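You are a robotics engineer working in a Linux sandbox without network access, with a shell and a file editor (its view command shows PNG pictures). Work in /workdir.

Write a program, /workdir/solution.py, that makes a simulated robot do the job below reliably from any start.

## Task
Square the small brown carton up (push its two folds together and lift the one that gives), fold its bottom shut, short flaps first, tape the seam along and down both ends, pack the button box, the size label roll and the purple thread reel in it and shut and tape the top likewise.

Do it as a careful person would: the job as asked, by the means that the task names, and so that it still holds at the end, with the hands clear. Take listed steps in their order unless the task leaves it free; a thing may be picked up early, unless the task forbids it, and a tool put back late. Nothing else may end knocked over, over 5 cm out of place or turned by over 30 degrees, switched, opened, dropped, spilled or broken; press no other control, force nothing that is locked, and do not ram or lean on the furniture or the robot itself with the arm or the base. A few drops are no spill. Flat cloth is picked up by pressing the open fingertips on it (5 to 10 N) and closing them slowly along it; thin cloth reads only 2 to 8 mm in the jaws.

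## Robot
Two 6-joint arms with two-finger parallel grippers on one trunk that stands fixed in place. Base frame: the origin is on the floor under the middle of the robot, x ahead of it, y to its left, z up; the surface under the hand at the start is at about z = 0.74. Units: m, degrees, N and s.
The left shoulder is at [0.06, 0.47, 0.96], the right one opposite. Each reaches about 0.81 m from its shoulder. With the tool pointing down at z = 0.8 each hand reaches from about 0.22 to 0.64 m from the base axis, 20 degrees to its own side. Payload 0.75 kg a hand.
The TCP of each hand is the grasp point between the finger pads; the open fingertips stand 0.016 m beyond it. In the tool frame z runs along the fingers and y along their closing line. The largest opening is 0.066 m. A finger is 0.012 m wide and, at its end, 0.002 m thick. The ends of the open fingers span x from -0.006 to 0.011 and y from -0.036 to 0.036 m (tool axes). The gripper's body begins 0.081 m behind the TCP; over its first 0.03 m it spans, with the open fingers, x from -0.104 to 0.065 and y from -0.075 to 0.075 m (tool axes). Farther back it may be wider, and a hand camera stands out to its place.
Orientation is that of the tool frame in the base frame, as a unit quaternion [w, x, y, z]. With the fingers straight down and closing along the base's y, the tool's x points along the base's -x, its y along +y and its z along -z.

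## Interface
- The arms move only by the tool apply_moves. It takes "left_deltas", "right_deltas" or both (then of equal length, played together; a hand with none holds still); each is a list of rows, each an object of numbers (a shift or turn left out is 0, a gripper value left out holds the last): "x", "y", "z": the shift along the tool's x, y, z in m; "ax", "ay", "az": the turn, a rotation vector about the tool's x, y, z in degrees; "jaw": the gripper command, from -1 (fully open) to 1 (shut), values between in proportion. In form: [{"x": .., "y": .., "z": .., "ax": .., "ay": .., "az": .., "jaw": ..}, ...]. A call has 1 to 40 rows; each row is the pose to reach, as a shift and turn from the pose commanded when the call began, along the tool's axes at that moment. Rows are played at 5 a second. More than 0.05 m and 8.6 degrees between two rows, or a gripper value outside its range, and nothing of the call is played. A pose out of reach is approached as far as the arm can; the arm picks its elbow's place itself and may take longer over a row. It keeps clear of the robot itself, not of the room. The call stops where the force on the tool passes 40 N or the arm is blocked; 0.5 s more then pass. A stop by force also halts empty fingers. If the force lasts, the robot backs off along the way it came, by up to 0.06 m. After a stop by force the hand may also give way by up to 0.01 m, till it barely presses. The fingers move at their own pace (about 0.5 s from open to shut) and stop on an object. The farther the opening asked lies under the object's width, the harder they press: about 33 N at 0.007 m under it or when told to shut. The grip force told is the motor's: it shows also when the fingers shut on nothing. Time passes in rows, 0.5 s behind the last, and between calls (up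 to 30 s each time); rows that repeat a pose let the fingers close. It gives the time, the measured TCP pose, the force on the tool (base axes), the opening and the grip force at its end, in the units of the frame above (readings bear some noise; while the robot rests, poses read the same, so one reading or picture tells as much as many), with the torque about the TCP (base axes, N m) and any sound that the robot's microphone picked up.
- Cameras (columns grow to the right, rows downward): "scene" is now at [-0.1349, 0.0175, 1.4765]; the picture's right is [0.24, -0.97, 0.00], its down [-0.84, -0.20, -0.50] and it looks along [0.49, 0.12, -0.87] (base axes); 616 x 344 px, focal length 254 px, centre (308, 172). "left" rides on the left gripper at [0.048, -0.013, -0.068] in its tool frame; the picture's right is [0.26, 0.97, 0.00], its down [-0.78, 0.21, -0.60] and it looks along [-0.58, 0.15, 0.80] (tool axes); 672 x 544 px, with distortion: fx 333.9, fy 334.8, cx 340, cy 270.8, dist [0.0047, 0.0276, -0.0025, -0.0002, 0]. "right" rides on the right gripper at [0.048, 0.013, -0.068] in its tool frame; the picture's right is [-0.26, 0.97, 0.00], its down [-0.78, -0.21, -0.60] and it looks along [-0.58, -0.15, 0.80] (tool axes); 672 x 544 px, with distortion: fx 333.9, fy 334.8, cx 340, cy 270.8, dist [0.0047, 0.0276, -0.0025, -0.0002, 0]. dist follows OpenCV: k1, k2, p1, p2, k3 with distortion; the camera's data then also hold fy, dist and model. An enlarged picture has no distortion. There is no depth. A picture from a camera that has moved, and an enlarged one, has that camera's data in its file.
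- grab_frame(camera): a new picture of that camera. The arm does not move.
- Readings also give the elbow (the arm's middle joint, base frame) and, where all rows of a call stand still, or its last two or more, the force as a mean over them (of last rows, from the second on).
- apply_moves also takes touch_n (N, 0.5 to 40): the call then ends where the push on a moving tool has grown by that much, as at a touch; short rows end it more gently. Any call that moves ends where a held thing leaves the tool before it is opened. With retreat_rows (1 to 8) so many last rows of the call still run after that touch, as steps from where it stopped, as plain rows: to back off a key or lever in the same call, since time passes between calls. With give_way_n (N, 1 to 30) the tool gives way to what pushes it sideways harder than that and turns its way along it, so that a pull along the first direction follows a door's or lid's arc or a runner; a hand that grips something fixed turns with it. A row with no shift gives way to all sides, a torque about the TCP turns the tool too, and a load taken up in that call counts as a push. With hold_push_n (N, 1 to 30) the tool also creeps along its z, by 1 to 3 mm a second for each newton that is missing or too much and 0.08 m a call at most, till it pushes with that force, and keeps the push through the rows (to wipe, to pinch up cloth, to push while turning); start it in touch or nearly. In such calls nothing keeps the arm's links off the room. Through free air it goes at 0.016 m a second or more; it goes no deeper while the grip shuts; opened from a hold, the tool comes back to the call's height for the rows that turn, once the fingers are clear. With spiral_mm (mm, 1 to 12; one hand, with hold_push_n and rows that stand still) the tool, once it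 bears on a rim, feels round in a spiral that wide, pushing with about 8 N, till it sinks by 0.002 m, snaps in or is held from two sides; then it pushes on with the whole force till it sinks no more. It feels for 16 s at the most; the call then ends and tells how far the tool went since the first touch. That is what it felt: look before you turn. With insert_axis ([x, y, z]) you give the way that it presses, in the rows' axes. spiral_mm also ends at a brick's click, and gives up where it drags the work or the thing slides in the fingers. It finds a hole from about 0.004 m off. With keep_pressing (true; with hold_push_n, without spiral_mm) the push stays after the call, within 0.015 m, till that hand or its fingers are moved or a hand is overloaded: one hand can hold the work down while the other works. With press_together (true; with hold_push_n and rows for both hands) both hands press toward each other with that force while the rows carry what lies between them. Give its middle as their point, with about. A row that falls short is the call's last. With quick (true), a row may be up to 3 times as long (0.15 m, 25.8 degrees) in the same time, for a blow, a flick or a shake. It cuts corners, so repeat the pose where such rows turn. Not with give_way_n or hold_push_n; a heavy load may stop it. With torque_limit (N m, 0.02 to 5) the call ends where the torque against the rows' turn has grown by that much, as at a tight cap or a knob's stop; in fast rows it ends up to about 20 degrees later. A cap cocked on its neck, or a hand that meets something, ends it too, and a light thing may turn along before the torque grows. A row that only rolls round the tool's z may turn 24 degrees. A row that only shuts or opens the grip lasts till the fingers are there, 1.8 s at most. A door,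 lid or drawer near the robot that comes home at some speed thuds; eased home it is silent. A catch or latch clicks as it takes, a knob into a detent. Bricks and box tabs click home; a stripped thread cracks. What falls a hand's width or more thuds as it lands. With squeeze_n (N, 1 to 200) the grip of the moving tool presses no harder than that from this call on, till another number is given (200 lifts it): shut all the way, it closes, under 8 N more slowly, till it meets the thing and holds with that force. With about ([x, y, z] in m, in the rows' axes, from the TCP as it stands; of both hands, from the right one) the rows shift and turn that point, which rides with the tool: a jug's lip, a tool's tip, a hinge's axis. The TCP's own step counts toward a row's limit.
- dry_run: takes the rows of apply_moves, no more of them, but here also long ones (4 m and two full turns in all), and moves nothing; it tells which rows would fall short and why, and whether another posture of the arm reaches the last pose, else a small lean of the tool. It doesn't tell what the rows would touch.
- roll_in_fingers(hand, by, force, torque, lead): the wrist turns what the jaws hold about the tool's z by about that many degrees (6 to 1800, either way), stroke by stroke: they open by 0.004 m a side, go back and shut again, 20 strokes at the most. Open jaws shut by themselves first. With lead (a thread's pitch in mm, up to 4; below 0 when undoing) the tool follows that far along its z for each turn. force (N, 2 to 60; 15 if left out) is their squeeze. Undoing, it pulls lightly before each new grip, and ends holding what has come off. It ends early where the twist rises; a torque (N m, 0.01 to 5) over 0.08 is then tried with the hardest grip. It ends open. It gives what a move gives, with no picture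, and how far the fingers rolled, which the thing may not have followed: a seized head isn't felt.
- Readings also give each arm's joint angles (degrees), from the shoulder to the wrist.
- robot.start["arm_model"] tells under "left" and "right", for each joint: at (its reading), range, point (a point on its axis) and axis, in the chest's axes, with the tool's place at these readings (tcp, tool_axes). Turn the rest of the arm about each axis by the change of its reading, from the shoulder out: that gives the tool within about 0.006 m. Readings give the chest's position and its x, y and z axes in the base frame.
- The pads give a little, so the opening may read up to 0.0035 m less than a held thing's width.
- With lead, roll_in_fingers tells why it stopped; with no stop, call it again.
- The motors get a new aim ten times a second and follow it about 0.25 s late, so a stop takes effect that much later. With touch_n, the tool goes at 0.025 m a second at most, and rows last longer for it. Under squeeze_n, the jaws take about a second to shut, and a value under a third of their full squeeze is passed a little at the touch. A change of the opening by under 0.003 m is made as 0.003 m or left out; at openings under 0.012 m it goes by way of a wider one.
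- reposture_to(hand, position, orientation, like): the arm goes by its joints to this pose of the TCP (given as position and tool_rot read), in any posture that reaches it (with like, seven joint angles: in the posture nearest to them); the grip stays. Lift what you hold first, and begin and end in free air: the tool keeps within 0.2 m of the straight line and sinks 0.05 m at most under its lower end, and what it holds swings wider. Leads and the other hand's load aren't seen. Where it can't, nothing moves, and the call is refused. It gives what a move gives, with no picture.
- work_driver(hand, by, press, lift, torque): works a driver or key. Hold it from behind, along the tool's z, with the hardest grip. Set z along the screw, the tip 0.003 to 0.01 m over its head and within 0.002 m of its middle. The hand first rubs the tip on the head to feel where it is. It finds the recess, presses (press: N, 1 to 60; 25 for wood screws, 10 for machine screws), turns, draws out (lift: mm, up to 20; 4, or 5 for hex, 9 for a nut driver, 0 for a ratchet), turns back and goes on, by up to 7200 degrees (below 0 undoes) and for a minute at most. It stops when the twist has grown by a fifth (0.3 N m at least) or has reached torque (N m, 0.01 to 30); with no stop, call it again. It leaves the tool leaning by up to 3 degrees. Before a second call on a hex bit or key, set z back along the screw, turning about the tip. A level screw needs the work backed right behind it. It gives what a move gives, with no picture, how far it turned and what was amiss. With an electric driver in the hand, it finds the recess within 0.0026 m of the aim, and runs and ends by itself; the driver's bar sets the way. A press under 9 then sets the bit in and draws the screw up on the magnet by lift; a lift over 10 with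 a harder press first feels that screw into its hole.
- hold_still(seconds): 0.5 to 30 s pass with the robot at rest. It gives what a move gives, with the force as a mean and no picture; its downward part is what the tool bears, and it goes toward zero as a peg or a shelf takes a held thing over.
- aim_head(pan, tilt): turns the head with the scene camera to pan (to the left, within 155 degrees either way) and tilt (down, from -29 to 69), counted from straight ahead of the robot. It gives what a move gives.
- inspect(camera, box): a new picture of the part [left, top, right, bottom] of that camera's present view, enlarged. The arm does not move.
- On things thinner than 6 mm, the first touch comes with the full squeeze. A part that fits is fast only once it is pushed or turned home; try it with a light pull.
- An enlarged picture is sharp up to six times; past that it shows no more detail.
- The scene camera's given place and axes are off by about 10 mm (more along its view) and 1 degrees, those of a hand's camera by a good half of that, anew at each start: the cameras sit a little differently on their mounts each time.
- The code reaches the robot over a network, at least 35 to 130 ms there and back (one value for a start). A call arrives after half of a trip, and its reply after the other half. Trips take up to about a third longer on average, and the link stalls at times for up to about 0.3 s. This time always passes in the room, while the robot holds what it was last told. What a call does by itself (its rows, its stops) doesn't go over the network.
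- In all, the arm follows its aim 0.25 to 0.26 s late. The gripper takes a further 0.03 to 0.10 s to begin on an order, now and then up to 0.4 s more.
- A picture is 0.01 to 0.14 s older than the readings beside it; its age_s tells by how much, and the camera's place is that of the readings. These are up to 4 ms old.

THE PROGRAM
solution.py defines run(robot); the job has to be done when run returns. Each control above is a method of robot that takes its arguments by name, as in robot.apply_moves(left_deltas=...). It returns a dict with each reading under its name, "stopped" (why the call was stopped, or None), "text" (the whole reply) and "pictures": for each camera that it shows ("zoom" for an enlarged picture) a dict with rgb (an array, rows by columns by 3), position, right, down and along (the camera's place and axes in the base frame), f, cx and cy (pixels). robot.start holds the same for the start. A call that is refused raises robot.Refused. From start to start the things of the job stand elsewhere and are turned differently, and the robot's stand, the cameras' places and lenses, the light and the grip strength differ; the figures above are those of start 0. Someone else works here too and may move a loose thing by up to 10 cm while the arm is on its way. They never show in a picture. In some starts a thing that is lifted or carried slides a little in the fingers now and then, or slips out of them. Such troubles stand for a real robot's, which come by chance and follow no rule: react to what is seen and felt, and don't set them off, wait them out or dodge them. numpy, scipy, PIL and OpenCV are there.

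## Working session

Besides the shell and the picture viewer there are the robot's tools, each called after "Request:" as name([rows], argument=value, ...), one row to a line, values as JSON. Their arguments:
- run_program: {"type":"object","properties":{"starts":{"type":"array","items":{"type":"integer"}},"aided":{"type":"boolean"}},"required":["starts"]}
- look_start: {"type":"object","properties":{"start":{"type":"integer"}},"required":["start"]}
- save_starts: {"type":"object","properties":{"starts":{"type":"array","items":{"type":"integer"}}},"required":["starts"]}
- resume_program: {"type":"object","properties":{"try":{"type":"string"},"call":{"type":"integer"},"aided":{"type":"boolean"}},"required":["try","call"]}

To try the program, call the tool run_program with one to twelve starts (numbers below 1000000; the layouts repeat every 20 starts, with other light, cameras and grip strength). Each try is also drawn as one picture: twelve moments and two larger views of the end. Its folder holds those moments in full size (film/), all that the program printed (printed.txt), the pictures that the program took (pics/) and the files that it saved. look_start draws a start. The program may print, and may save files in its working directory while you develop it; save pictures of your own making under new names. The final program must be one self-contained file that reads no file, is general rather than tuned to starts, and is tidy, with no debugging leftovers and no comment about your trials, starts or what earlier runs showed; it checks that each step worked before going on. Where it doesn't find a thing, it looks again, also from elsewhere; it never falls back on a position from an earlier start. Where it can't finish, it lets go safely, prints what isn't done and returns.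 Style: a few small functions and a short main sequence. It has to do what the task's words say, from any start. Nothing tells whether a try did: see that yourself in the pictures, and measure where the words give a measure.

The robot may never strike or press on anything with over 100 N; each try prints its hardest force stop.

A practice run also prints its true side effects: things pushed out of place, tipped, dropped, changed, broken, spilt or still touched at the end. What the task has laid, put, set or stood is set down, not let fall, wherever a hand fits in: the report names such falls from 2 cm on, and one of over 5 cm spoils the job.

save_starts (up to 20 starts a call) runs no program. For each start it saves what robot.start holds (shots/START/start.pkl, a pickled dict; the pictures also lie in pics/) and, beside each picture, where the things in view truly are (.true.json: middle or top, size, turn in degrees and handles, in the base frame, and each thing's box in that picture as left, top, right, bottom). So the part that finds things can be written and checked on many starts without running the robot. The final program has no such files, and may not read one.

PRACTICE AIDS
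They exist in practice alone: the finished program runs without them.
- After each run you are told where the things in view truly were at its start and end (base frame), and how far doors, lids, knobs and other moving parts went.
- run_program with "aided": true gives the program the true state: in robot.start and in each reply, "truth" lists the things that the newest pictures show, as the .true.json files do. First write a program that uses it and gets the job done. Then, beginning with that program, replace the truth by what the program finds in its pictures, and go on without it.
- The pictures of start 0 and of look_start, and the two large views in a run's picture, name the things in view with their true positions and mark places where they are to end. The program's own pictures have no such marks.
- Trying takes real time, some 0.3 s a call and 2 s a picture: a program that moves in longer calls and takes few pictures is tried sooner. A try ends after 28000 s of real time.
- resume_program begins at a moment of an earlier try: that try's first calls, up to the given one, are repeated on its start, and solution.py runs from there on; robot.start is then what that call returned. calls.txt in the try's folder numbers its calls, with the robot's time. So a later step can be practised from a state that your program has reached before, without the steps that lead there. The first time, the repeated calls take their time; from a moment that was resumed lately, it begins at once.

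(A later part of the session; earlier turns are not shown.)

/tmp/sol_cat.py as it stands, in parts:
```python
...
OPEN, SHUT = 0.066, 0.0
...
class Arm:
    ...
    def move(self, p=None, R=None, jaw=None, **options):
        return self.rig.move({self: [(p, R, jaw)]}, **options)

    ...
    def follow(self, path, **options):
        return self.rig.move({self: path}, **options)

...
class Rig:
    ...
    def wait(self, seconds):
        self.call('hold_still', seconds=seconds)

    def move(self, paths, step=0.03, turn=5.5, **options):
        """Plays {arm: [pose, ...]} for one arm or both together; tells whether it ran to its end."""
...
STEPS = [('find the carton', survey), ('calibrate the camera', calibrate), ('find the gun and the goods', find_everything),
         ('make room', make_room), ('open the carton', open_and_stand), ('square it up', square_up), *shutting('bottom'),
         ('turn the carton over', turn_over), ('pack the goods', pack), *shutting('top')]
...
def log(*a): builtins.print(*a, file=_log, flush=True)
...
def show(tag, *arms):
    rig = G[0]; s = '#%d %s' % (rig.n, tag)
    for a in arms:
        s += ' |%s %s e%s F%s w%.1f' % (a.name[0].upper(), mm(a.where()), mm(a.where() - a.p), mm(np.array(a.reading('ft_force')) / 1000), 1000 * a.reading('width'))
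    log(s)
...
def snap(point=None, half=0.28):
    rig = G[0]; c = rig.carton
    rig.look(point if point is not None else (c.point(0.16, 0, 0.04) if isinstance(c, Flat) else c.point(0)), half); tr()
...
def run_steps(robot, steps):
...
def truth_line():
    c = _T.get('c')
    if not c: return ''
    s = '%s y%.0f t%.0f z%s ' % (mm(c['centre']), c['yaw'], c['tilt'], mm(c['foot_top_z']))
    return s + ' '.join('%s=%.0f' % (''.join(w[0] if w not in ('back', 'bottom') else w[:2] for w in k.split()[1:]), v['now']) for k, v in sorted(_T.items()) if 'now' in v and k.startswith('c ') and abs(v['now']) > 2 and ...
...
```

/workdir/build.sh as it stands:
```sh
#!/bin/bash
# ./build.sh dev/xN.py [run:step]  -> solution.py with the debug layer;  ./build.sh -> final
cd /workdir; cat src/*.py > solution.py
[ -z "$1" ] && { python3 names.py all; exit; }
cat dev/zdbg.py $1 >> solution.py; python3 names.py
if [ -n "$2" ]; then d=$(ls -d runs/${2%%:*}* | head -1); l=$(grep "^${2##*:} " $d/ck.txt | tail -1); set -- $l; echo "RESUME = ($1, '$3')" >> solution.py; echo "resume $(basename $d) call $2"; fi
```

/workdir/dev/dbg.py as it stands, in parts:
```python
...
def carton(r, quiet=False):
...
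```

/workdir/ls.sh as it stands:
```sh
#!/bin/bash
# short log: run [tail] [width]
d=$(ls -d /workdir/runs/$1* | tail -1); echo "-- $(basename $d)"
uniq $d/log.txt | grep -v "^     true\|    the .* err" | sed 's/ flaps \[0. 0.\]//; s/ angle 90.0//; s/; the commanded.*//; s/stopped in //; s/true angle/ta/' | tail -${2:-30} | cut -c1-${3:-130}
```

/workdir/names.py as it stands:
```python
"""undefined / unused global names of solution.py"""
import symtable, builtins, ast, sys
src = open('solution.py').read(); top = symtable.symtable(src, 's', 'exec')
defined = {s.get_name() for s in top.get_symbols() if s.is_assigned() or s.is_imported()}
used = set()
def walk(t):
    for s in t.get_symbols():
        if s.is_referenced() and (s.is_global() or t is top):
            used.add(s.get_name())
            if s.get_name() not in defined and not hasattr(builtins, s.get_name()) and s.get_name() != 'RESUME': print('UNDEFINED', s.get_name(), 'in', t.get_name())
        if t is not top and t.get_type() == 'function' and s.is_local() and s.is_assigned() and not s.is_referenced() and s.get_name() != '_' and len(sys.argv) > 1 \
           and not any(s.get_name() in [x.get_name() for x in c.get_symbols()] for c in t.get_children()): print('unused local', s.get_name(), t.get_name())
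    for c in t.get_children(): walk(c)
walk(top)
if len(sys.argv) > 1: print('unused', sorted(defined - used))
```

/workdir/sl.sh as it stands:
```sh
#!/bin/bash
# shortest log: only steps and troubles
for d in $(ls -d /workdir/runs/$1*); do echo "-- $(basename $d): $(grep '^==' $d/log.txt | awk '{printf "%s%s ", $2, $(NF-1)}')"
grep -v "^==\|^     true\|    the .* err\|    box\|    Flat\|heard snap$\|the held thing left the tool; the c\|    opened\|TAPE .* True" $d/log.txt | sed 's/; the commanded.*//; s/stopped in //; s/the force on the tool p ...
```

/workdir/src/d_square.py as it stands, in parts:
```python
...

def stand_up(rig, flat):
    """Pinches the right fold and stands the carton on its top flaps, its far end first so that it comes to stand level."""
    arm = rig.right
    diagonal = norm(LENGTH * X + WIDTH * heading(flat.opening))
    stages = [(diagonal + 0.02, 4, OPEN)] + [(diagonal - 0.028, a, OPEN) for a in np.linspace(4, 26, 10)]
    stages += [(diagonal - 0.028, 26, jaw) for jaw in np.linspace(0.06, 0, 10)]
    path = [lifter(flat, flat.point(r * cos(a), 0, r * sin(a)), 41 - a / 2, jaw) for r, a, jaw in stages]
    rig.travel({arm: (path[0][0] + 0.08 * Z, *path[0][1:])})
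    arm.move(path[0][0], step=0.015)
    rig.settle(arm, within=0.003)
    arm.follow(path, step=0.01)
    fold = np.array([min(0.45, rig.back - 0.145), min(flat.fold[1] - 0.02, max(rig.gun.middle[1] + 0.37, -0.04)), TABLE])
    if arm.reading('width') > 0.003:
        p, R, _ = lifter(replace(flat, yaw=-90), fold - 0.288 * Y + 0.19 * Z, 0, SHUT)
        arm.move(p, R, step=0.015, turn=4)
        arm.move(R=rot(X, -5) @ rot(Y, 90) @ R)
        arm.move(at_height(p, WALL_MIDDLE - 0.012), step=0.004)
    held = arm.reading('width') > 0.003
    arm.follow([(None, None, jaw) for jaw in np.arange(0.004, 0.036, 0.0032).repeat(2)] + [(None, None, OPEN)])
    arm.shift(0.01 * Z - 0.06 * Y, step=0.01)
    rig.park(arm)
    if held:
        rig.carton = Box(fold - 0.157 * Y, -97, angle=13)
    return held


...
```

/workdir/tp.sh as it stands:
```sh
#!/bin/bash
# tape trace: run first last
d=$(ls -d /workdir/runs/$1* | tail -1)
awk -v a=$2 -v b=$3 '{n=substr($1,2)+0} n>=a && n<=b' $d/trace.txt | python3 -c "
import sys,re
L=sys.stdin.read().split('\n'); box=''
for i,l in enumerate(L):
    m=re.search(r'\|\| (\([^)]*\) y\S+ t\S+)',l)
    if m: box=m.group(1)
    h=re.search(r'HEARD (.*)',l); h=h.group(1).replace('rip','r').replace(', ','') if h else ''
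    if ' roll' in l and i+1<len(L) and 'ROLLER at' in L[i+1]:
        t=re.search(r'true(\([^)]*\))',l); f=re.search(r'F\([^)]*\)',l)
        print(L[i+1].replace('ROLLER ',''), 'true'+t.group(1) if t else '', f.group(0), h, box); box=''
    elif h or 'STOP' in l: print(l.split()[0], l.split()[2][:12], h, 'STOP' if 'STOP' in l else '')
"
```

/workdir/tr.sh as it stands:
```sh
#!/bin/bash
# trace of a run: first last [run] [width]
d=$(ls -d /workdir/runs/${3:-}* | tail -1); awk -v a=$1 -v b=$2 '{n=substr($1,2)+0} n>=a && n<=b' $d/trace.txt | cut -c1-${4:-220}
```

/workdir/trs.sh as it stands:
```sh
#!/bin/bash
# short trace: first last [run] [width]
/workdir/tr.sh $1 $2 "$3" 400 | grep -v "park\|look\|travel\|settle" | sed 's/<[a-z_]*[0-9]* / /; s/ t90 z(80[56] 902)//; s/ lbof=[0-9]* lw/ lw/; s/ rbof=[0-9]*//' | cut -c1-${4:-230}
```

View /workdir/runs/082_start25/film.png

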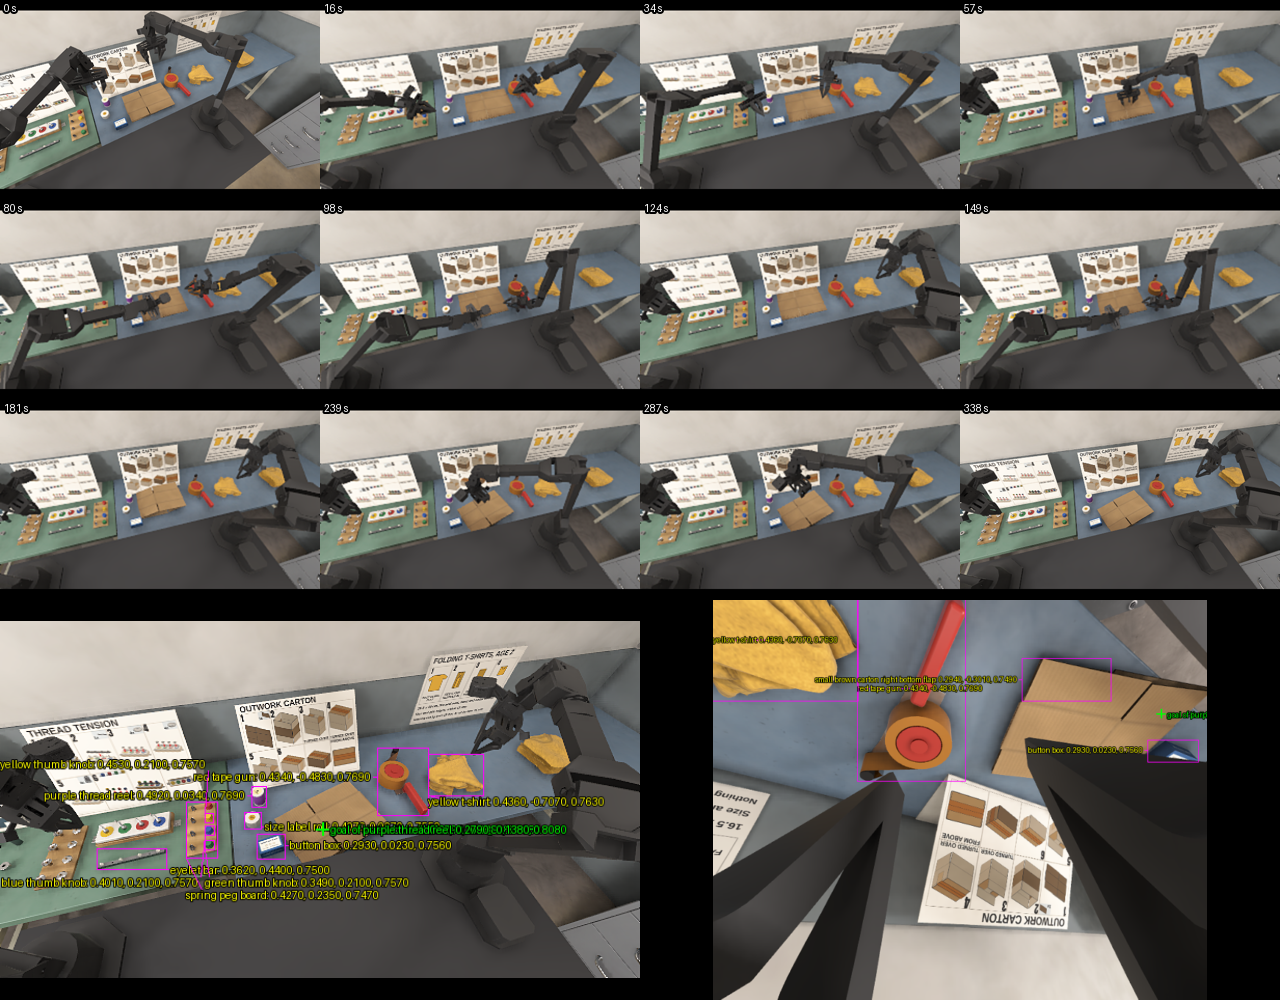

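```bash
cd /workdir && ./ls.sh 082_start27 12 170; ./trs.sh 62 100 082_start27 200 | cut -c1-200; for r in 079_start0 079_start3 079_start12 079_start17 082_start21 082_start33; do grep "stand_up" runs/$r/trace.txt | grep -v "park\|travel\|settle" | tail -4 | head -3| sed 's/<[a-z_0-9]*//' | cut -c1-150; echo; done
```

```text
-- 082_start27
== 4 open_and_stand #34 t=46
    Flat (425 34) yaw -90.3 err (-2 -1) -0.3
    opened 50 tilt 2 (447 20 742) y-90 t0 z(740 744) lw=50 rbof=6
    Flat (447 18) yaw -92.3 err (0 -2) -2.3
    opened 18 tilt -1 (443 32 742) y-92 t0 z(740 744) lw=18
    Flat (444 30) yaw -91.2 err (1 -2) 0.8
== 5 square_up #76 t=141
    box #77 (341 -133) yaw -89.2 angle 24.8 err (-80 -4) -1.2 ta 12.2
    box #94 (341 -132) yaw -87.5 angle 25.2 err (-79 -6) 0.5 ta 12.4
    box #111 (340 -132) yaw -88.1 angle 25.5 err (-80 -6) -0.1 ta 12.4
    box #130 (341 -132) yaw -87.7 angle 25.2 err (-79 -6) 0.3 ta 12.4
FAILED Failed('the carton would not stay square') square_up:1007 < run_steps:1616
#65 t105 stand_up945 |R (437 -191 782) e(-2 -3 -7) F(-7 -3 5) w66
#67 t112 stand_up947 |R (440 -122 881) e(0 1 -3) F(1 1 3) w40 || (445 45 773) y-91 t20 z(740 807) lw=19
#68 t114 stand_up947 |R (438 -130 866) e(-2 3 0) F(2 2 4) w8 || (444 54 784) y-91 t25 z(741 826) 
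#69 t116 stand_up951 |R (444 -256 928) e(0 3 -2) F(-7 1 4) w8 || (446 -53 923) y-90 t4 z(916 930) 
#70 t120 stand_up952 |R (443 -258 928) e(-1 0 -2) F(-9 0 1) w8 || (441 -58 893) y-91 t94 z(827 959) 
#71 t125 stand_up953 |R (447 -257 849) e(3 2 7) F(-7 -2 11) w8 || (446 -52 854) y-91 t95 z(806 902) 
#72 t130 stand_up955 |R (447 -258 841) e(3 1 -1) F(1 0 0) w66 || (502 -64 815) y-108 t151 z(767 863) lw=12
#73 t132 stand_up956 |R (443 -316 851) e(-1 3 -1) F(2 1 -6) w66 || (498 -122 819) y-108 t149 z(767 870) lw=12
#80 t152 overbend987 |L (327 49 836) e(-3 3 -7) F(-1 6 5) w0 |R (395 -299 838) e(-3 -1 -4) F(2 2 4) w0
#83 t155 push978 |L (336 22 845) e(1 1 2) F(-2 8 3) w0 |R (394 -276 843) e(1 -2 1) F(6 -1 -7) w0
#84 t161 push978 |L (339 2 845) e(0 0 2) F(-2 9 4) w0 |R (371 -169 840) e(-1 -3 -2) F(-4 -5 3) w0
#85 t163 push978 |L (339 -2 844) e(-1 0 1) F(-3 8 3) w0 |R (366 -143 838) e(0 -4 -3) F(-4 -5 4) w0
#86 t164 push978 |L (340 -3 844) e(-1 0 1) F(-2 9 3) w0 |R (366 -143 837) e(1 -5 -5) F(-4 -4 4) w0
#87 t165 push978 |L (340 -3 844) e(-1 0 1) F(-2 9 4) w0 |R (366 -142 837) e(0 -5 -5) F(-3 -5 3) w0
#88 t166 push978 |L (340 -4 844) e(-1 0 1) F(-2 8 4) w0 |R (366 -142 837) e(1 -4 -4) F(-3 -5 3) w0
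#89 t196 wait298<overbend993
#90 t200 push978 |L (327 63 847) e(0 -2 3) F(3 -8 -6) w0 |R (379 -206 841) e(0 0 -1) F(5 4 -6) w0
#97 t221 overbend987 |L (322 49 837) e(-2 2 -7) F(0 5 4) w0 |R (401 -296 838) e(-3 -1 -4) F(3 0 4) w0
#100 t224 push978 |L (331 23 843) e(0 1 0) F(-3 8 3) w0 |R (399 -273 842) e(2 -1 1) F(6 -1 -6) w0
#102 t192 stand_up952 |R (431 -329 925) e(-1 -1 -5) F(-8 1 0) w8 || (434 -129 916) y-90 t92 z(861 971) 
#103 t197 stand_up953 |R (434 -326 849) e(2 2 7) F(-6 -3 12) w8 || (439 -126 854) y-91 t94 z(806 902) 
#104 t202 stand_up955 |R (432 -328 839) e(0 0 -3) F(-2 0 3) w66 || (406 -129 854) y-88 t90 z(806 902) lw=12

#88 t159 stand_up952 |R (401 -347 929) e(0 0 -1) F(-7 1 0) w8 || (400 -151 876) y-92 t91 z(802 951) 
#89 t164 stand_up953 |R (402 -346 847) e(1 1 5) F(-2 -2 11) w8 || (398 -140 854) y-92 t93 z(806 902) 
#90 t169 stand_up955 |R (399 -346 839) e(-2 1 -3) F(1 0 1) w66 || (364 -143 854) y-89 t90 z(806 902) lw=12

#109 t201 stand_up952 |R (449 -383 927) e(-1 -1 -3) F(-9 3 0) w8 || (441 -193 875) y-92 t90 z(802 949) 
#110 t206 stand_up953 |R (452 -382 849) e(3 1 7) F(1 -4 13) w8 || (438 -182 854) y-91 t93 z(806 902) 
#111 t217 stand_up955 |R (452 -382 849) e(2 1 7) F(-2 -1 1) w66 || (409 -186 854) y-88 t90 z(806 902) lw=12

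#87 t154 stand_up952 |R (449 -328 927) e(-1 0 -3) F(-8 0 0) w8 || (440 -137 880) y-90 t90 z(810 949) 
#88 t159 stand_up953 |R (452 -326 850) e(2 2 8) F(-4 -1 15) w8 || (441 -127 854) y-90 t91 z(806 902) 
#89 t165 stand_up955 |R (451 -326 850) e(1 2 8) F(0 1 0) w66 || (417 -131 854) y-89 t90 z(806 902) lw=12

#82 t153 stand_up952 |R (365 -329 929) e(0 -1 -1) F(-8 0 0) w8 || (376 -129 876) y-93 t92 z(802 950) 
#83 t158 stand_up953 |R (368 -327 847) e(3 1 5) F(1 -2 11) w8 || (373 -118 854) y-92 t94 z(806 902) 
#84 t163 stand_up955 |R (364 -327 840) e(-1 1 -2) F(1 -1 3) w66 || (338 -121 854) y-89 t90 z(806 902) lw=12

#245 t454 stand_up952 |R (405 -384 927) e(0 -1 -3) F(-7 2 0) w7 || (386 -181 922) y-89 t89 z(866 977) 
#246 t458 stand_up953 |R (405 -382 844) e(0 1 2) F(2 -2 9) w7 || (388 -178 854) y-90 t90 z(806 902) 
#247 t464 stand_up955 |R (402 -382 839) e(-2 1 -3) F(-1 1 3) w66 || (371 -180 854) y-91 t90 z(806 902) lw=12
```

View /workdir/runs/082_start27/film.png

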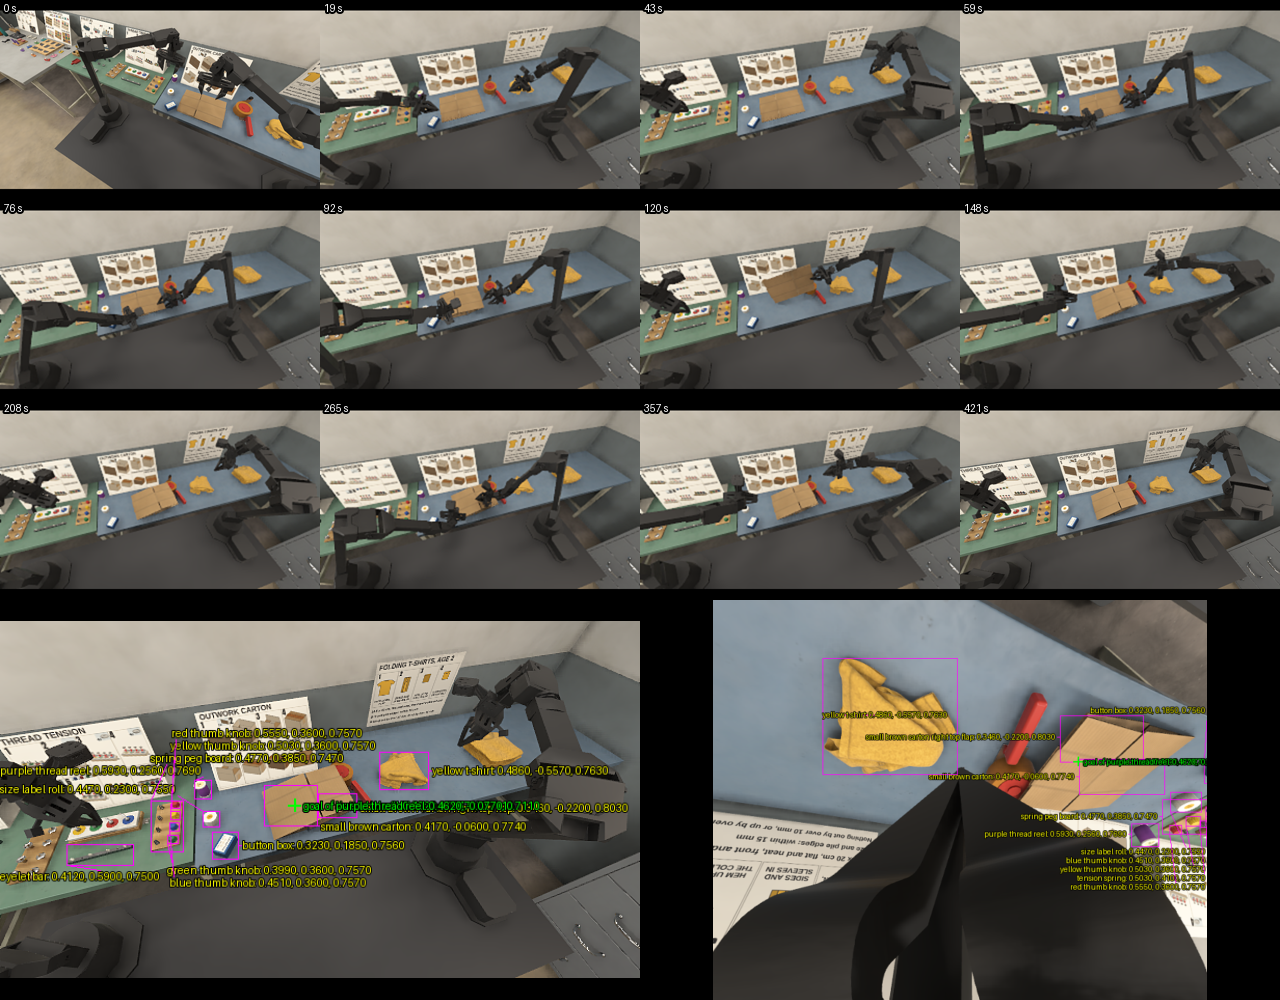

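```bash
cd /workdir
python3 - <<'EOF'
p='src/d_square.py'; s=open(p).read()
s=s.replace('''    arm.follow([(None, None, jaw) for jaw in np.arange(0.004, 0.036, 0.0032).repeat(2)] + [(None, None, OPEN)])
''','''    ease_open(rig, arm)
''')
s=s.replace('''def stand_up(rig, flat):''','''def ease_open(rig, arm):
    arm.follow([(None, None, jaw) for jaw in np.arange(0.004, 0.036, 0.0032).repeat(2)] + [(None, None, OPEN)])


def stand_up(rig, flat):''')
open(p,'w').write(s)
EOF
cat > dev/x4.py <<'EOF'
def ease_open(rig, arm):
    snap(arm.p + 0.13 * Y, 0.25)
    for jaw in (0.005, 0.009, 0.013, 0.017, 0.021, 0.025, 0.03, 0.035, 0.045, 0.055, 0.066):
        arm.move(jaw=jaw); rig.wait(1); show('jaw %.0f' % (1000 * jaw), arm); log('   ', truth_line())
        if jaw in (0.013, 0.021, 0.035): snap(arm.p + 0.13 * Y, 0.25)
TEST = [s for _, s in STEPS][:5]
def run(robot): run_steps(robot, TEST)
EOF
./build.sh dev/x4.py 082_start27:4
```

```text
resume 082_start27 call 34
```

Request:
resume_program(try="082_start27", call=34, aided=true)

```text
start 27: the program ran to its end; ended at 167 s after 68 calls; force stops 0; side effects: none; picture: runs/083_start27/film.png
truly, at the start (base frame, m): small brown carton middle [0.427, 0.035, 0.742], turned -90.0 degrees; button box middle [0.323, 0.178, 0.756], turned 143.0 degrees; small brown carton inside top [0.385, 0.035, 0.808], turned -90.0 degrees; size label roll middle [0.447, 0.23, 0.755], turned -90.0 degrees; purple thread reel middle [0.593, 0.256, 0.769], turned 13.0 degrees; small brown carton back bottom flap middle [0.346, -0.095, 0.75], turned to 0.0 degrees (shut 90.0, open 0.0); small brown carton front bottom flap middle [0.346, 0.035, 0.742], turned to 0.0 degrees (shut 90.0, open 0.0); small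 brown carton left bottom flap middle [0.35, 0.065, 0.748], turned to 0.0 degrees (shut 90.0, open 0.0); green thumb knob middle [0.399, 0.36, 0.757], turned -90.0 degrees; small brown carton back wall middle [0.427, -0.095, 0.75], turned to 178.0 degrees (shut 90.0, open 0.0); blue thumb knob middle [0.451, 0.36, 0.757], turned -90.0 degrees; small brown carton left wall middle [0.427, 0.065, 0.748], turned to 2.0 degrees (shut 90.0, open 0.0); tension spring middle [0.399, 0.41, 0.757], turned -90.0 degrees; yellow thumb knob middle [0.503, 0.36, 0.757], turned -90.0 degrees; tension spring middle [0.451, 0.41, 0.757], turned -90.0 degrees; spring peg board middle [0.477, 0.385, 0.747], turned -90.0 degrees
truly, at the end (base frame, m): small brown carton middle [0.416, -0.058, 0.854], turned -89.0 degrees; button box middle [0.322, 0.185, 0.756], turned 148.0 degrees; size label roll middle [0.447, 0.23, 0.755], turned -90.0 degrees; purple thread reel middle [0.593, 0.256, 0.769], turned 13.0 degrees; green thumb knob middle [0.399, 0.36, 0.757], turned -90.0 degrees; tension spring middle [0.399, 0.41, 0.757], turned -90.0 degrees; blue thumb knob middle [0.451, 0.36, 0.757], turned -90.0 degrees; tension spring middle [0.451, 0.41, 0.757], turned -90.0 degrees; yellow t-shirt middle [0.486, -0.557, 0.763], its own corners (two of the hem, then the upper outer ends) [[0.397, -0.577, 0.742], [0.467, -0.636, 0.755], [0.541, -0.645, 0.751], [0.451, -0.456, 0.741]], the middle of its top edge [0.593, -0.59, 0.754], 24% lying open; small brown carton right bottom flap middle [0.434, -0.216, 0.931], turned to 1.1 degrees (shut 90.0, open 0.0); spring peg board middle [0.477, 0.385, 0.747], turned -90.0 degrees; yellow thumb knob middle [0.503, 0.36, 0.757], turned -90.0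 degrees; tension spring middle [0.503, 0.41, 0.757], turned -90.0 degrees; small brown carton back bottom flap middle [0.451, -0.184, 0.935], turned to -1.0 degrees (shut 90.0, open 0.0); small brown carton right wall middle [0.434, -0.216, 0.854], turned to 12.5 degrees (shut 90.0, open 0.0); eyelet bar middle [0.412, 0.59, 0.75], turned -88.0 degrees
truly, parts that move: small brown carton back bottom flap turns from 90 (shut) to 0 (open) degrees: 0 at the start, -1.4 to 0 on the way, -1 at the end; small brown carton front bottom flap turns from 90 (shut) to 0 (open) degrees: 0 at the start, -0.8 to 0 on the way, -0.1 at the end; small brown carton left bottom flap turns from 90 (shut) to 0 (open) degrees: 0 at the start, 0 to 0.3 on the way, 0.3 at the end; small brown carton back wall turns from 90 (shut) to 0 (open) degrees: 178 at the start, 130.2 to 178 on the way, 167.5 at the end; small brown carton left wall turns from 90 (shut) to 0 (open) degrees: 2 at the start, 2 to 49.8 on the way, 12.5 at the end; small brown carton left top flap turns from 90 (shut) to 0 (open) degrees: 0 at the start, 0 to 0 on the way, 0 at the end; small brown carton front top flap turns from 90 (shut) to 0 (open) degrees: 0 at the start, 0 to 0.5 on the way, 0.5 at the end; small brown carton back top flap turns from 90 (shut) to 0 (open) degrees: 0 at the start, 0 to 1.2 on the way, 1.2 at the end
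```

```bash
cd /workdir && grep -v "^     true" runs/083*/log.txt | tail -26 | cut -c1-120 | paste - - | cut -c1-200; ls runs/083*/pics | grep png | tail -5
```

```text
    Flat (445 19) yaw -91.8 err (-2 -2) -0.8	    opened 18 tilt -1 (443 33 742) y-92 t0 z(740 744) lw=18
    Flat (443 31) yaw -91.3 err (0 -2) 0.7	#74 jaw 5 |R (450 -257 847) e(6 2 5) F(-6 -1 8) w7.5
    (449 -52 854) y-91 t95 z(806 902) 	#76 jaw 9 |R (449 -256 844) e(5 2 2) F(2 -2 2) w13.1
    (438 -56 857) y-93 t98 z(809 905) lw=10	#78 jaw 13 |R (450 -256 844) e(6 2 2) F(0 -1 2) w12.9
    (438 -56 857) y-93 t97 z(809 904) lw=10	#81 jaw 17 |R (449 -256 843) e(5 2 1) F(-4 0 2) w16.9
    (432 -57 857) y-93 t96 z(809 905) lw=12	#83 jaw 21 |R (449 -256 843) e(5 2 1) F(-2 0 2) w20.9
    (429 -57 856) y-93 t95 z(808 904) lw=12	#86 jaw 25 |R (449 -256 843) e(5 2 1) F(-3 0 2) w24.9
    (416 -58 854) y-89 t90 z(806 902) lw=12	#88 jaw 30 |R (449 -256 843) e(5 3 1) F(-2 -1 2) w29.9
    (416 -58 854) y-89 t90 z(806 902) lw=12	#90 jaw 35 |R (449 -256 842) e(5 3 0) F(-2 0 2) w34.9
    (416 -58 854) y-89 t90 z(806 902) lw=12	#93 jaw 45 |R (449 -256 842) e(5 3 0) F(-2 -1 1) w44.9
    (416 -58 854) y-89 t90 z(806 902) lw=12	#95 jaw 55 |R (449 -256 842) e(5 3 0) F(-2 0 1) w54.9
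    (416 -58 854) y-89 t90 z(806 902) lw=12	#97 jaw 66 |R (449 -256 842) e(5 3 0) F(-3 -1 2) w65.9
    (416 -58 854) y-89 t90 z(806 902) lw=12	== end #101 t=166
078_zoom.png
091_zoom.png
100_zoom.png
105_zoom.png
113_zoom.png
```

```bash
cd /workdir && cat lib.py | head -60; for r in 079_start0 079_start3 079_start12 079_start17 082_start21 082_start25 082_start27 082_start33; do echo $r; grep "lift_fold920\|lift_fold92[0-9]<.*|L.*|R" runs/$r/trace.txt | grep -v 928 | sed 's/<[a-z_0-9]*//; s/|R.*//' | cut -c1-150; grep "robot's body" runs/$r/log.txt | cut -c1-8,100-170; done
```

```text
"""offline helpers: loads src/*.py as one module"""
import glob, json, pickle, numpy as np, cv2, types, sys
def source(extra=()):
    return '\n'.join(open(f).read() for f in sorted(glob.glob('/workdir/src/*.py')) + list(extra))
def module(extra=()):
    m = types.ModuleType('sol'); sys.modules['sol'] = m
    open('/tmp/sol_cat.py', 'w').write(source(extra))
    exec(compile(source(extra), '/tmp/sol_cat.py', 'exec'), m.__dict__); return m
def load(f):
    p = json.load(open(f.replace('.png', '.json'))); p['rgb'] = cv2.imread(f)[:, :, ::-1].copy(); return p
def reads(run):
    f = open(run + '/reads.pkl', 'rb'); L = {}
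    while True:
        try: x = pickle.load(f)
        except EOFError: return L
        L[x[0]] = x[1:]
def draw(view, solids, colour=(0, 255, 0), im=None):
    im = np.ascontiguousarray(np.asarray(view.picture['rgb'])[:, :, ::-1]) if im is None else im
    for s in solids: cv2.polylines(im, [cv2.convexHull((16 * view.project(s)).astype(np.int32))], True, colour, 1, cv2.LINE_AA, 4)
    return im
def grid(ims, cols, scale=1.0, out='/tmp/m.png'):
    ims = [cv2.resize(i, None, fx=scale, fy=scale, interpolation=cv2.INTER_AREA) for i in ims]
    h = max(i.shape[0] for i in ims); w = max(i.shape[1] for i in ims)
    W = np.zeros((h * ((len(ims) + cols - 1) // cols), w * cols, 3), np.uint8)
    for k, i in enumerate(ims): W[k // cols * h:k // cols * h + i.shape[0], k % cols * w:k % cols * w + i.shape[1]] = i
    cv2.imwrite(out, W)
np.set_printoptions(suppress=True, linewidth=200, precision=4)
079_start0
#69 t122 lift_fold920 |L (289 -65 749) e(-4 5 -11) F(0 0 4) w0 
079_start3
#53 t88 lift_fold920 |L (306 -141 748) e(-1 6 -12) F(1 -2 4) w0 
  #579 Smeet the robot's body; short by 0.006 m and 0.0 degrees)
  #580 Smeet the robot's body; short by 0.007 m and 0.0 degrees)
079_start12
#75 t130 lift_fold920 |L (302 -171 751) e(3 7 -9) F(-2 10 10) w0 
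079_start17
#53 t85 lift_fold920 |L (336 -101 750) e(-5 3 -10) F(-1 3 3) w0 
082_start21
#52 t85 lift_fold920 |L (299 -126 756) e(-2 4 -4) F(0 0 3) w0 
  #52 SHeet the robot's body; short by 0.008 m and 0.0 degrees)
082_start25
#51 t83 lift_fold920 |L (291 -127 767) e(2 4 7) F(2 0 4) w0 
#75 t134 lift_fold920 |L (301 -117 749) e(0 8 -11) F(2 -1 3) w0 
  #51 SHeet the robot's body; short by 0.017 m and 0.0 degrees)
082_start27
#37 t54 lift_fold920 |L (303 26 753) e(1 4 -7) F(2 -1 3) w0 
082_start33
#113 t190 lift_fold920 |L (302 -167 763) e(-1 7 3) F(1 -3 3) w0 
#138 t243 lift_fold920 |L (310 -159 749) e(0 6 -11) F(0 4 6) w0 
#168 t299 lift_fold920 |L (320 -160 749) e(0 6 -11) F(-2 6 5) w0 
#211 t384 lift_fold920 |L (303 -172 749) e(0 7 -11) F(1 -2 4) w0 
  #113 Smeet the robot's body; short by 0.016 m and 0.0 degrees)
```

```bash
cd /workdir && ./ls.sh 082_start33 200 120 | sed -n '4,45p'; ./tp.sh 082_start33 373 520 | grep -v "cmd(13[05] "
```

```text
    cal 6 7 (-6 -1 8) [-0.6 -1.6 -0. ] L [-0.4 -0.1  0.2 -0.4 -0.5  0. ] R [-0.5  0.1  0.3  0.6 -2.9  0. ]
== 2 find_everything #25 t=41
== 3 make_room #32 t=43
    Flat (371 -240) yaw -72.1 err (10 1) 0.9
== 4 open_and_stand #81 t=121
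    Flat (371 -240) yaw -72.3 err (10 1) 0.7
    Flat (413 -166) yaw -82.8 err (9 1) 1.2
    Flat (425 -162) yaw -90.7 err (9 2) 0.3
  #113 SHORT left hand out of reach, approached as far as the arm can: row 6 (row 6: the arm would meet the robot's body
    opened 2 tilt 19 (433 -160 768) y-87 t15 z(740 795) babof=-8 fbof=-5 lbof=5 rbof=8
    Flat (438 -162) yaw -86.2 err (5 -2) 0.8
    Flat (432 -148) yaw -88.2 err (9 2) 0.8
    opened 0 tilt 14 (443 -150 766) y-83 t14 z(740 792) babof=-9 fbof=-8 lbof=8 rbof=9
    Flat (450 -151) yaw -80.7 err (7 -1) 2.3
    Flat (442 -151) yaw -89.1 err (9 2) 0.9
  #185 STOP row 20 (left hand): the force on the tool passed its limit at 40 N (the readings are from after the stop); t
    opened -4 tilt 15 (441 -157 762) y-89 t10 z(743 781) babof=-3 batf=-3 fbof=-3 ftf=-3 lbof=3 lw=2 rbof=3
    Flat (450 -155) yaw -89.1 err (9 2) -0.1
    Flat (426 -183) yaw -87.1 err (9 1) 0.9
    Flat (425 -166) yaw -89.8 err (9 2) 1.2
    opened 48 tilt 2 (436 -172 742) y-92 t1 z(740 745) lw=47 rbof=5
    Flat (445 -173) yaw -91.8 err (9 -1) 0.2
    opened 17 tilt -1 (436 -170 742) y-92 t0 z(740 744) lw=18
    Flat (449 -170) yaw -91.5 err (13 0) 0.5
== 5 square_up #251 t=475
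    box #252 (395 -243) yaw -87.8 angle 7.6 err (10 1) 3.2 ta 11.7
    box #271 (380 -187) yaw -124.6 angle 97.8 err (8 2) -0.6 ta 94.5
== 6 fold_short_flaps #271 t=544
    box #272 (380 -187) yaw -125.5 angle 98.6 err (8 2) -1.5 ta 94.5
    box #284 (361 -170) yaw -207.6 angle 86.0 err (6 1) 3.4 ta 87.7
    box #297 (357 -169) yaw -208.7 angle 82.7 err (6 2) 2.3 ta 85.2
    box #298 (359 -171) yaw -27.5 err (8 0) 3.5 ta 85.2
    box #314 (355 -153) yaw -22.0 err (10 1) 0.0 ta 87.0
== 7 fold_long_flaps #331 t=743
    box #332 (355 -160) yaw -17.5 angle 82.1 err (4 3) 1.5 ta 87.0
    box #346 (362 -171) yaw -28.4 angle 83.3 err (4 3) 2.6 ta 87.2
    box #347 (364 -171) yaw -28.5 flaps [-2.  2.] err (6 3) 2.5 ta 87.2
    box #360 (362 -173) yaw -27.8 flaps [102.   2.] err (8 2) 2.2 ta 87.0
    box #373 (365 -169) yaw -28.1 flaps [118.  53.] err (7 -1) 1.9 ta 87.0
== 8 tape #373 t=879
    GRIP ('(14 0 0)', array([  0. , -15.4,   0. ]))
    box #388 (364 -169) yaw -28.5 flaps [96. 52.] err (7 -1) 1.5 ta 87.0
#399 at(103 0 -57) cmd(85 -55) true(112 0 -59) F(16 1 -3)  
#400 at(97 0 -52) cmd(77 -49) true(112 -1 -56) F(15 0 -4)  (394 -111 854) y150 t90
#401 at(92 0 -46) cmd(71 -45) true(112 -11 -50) F(17 2 -4)  (389 -103 854) y153 t90
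#402 at(90 0 -33) cmd(66 -30) true(111 -20 -37) F(7 -3 -10)  (387 -99 854) y155 t90
#403 at(88 -1 -11) cmd(64 -8) true(109 -19 -15) F(8 -2 -11)  (386 -97 855) y155 t90
#408 at(102 2 -54) cmd(85 -55) true(111 -18 -56) F(16 2 -3)  
#409 at(92 0 -49) cmd(70 -49) true(110 -21 -54) F(16 1 -4)  
#410 at(88 -1 -44) cmd(60 -45) true(109 -23 -50) F(17 0 -4)  
#411 at(87 -3 -30) cmd(56 -30) true(110 -24 -36) F(9 -3 -10)  (385 -96 854) y156 t90
#412 at(85 -2 -8) cmd(55 -8) true(110 -25 -15) F(8 -3 -11)  (383 -95 856) y156 t90
#416 at(101 3 -54) cmd(85 -55) true(111 -20 -59) F(16 2 -3)  
#417 at(87 2 -48) cmd(63 -49) true(109 -21 -57) F(16 1 -4)  
#418 at(75 0 -44) cmd(49 -45) true(110 -22 -52) F(17 0 -4)  (374 -89 854) y157 t90
#419 at(64 1 -30) cmd(37 -30) true(112 -24 -39) F(8 -3 -11)  (364 -84 854) y157 t90
#420 at(53 1 -7) cmd(26 -8) true(108 -24 -15) F(6 -3 -10)  (354 -78 854) y158 t90
#467 at(104 -1 -59) cmd(85 -55) true(113 1 -62) F(18 6 -3)  
#468 at(97 -2 -54) cmd(78 -49) true(113 -1 -59) F(19 6 -4)  
#469 at(97 -3 -50) cmd(71 -45) true(113 1 -55) F(20 4 -4)  
#470 at(96 -4 -35) cmd(71 -30) true(112 -2 -40) F(7 -2 -11) r (383 -32 854) y158 t90
#471 at(95 -3 -13) cmd(70 -8) true(111 -3 -18) F(-4 -8 -10) r (382 -30 854) y159 t90
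#472 at(71 1 29) cmd(68 32) true(72 -3 26) F(17 8 2) r (381 -30 854) y159 t90
#473 at(69 9 15) cmd(68 -2) true(64 4 14) F(11 6 8) r (381 -30 854) y159 t90
#474 at(8 6 15) cmd(-5 -1) true(3 -3 15) F(11 4 6) rrr 
#477 at(-14 7 16) cmd(-20 -1) true(-18 -3 15) F(7 6 6) r 
#483 at(-112 6 13) cmd(-115 5) true(-116 -10 12) F(-2 -5 -10) rr 
#486 at(-102 11 -47) cmd(-88 -48) true(-112 -15 -60) F(-5 2 1)  
#487 at(-150 2 60) cmd(-150 60) true(-166 -14 53) F(-1 2 -9)  (381 -31 854) y159 t90
#492 put_gun_b121 snap 
```

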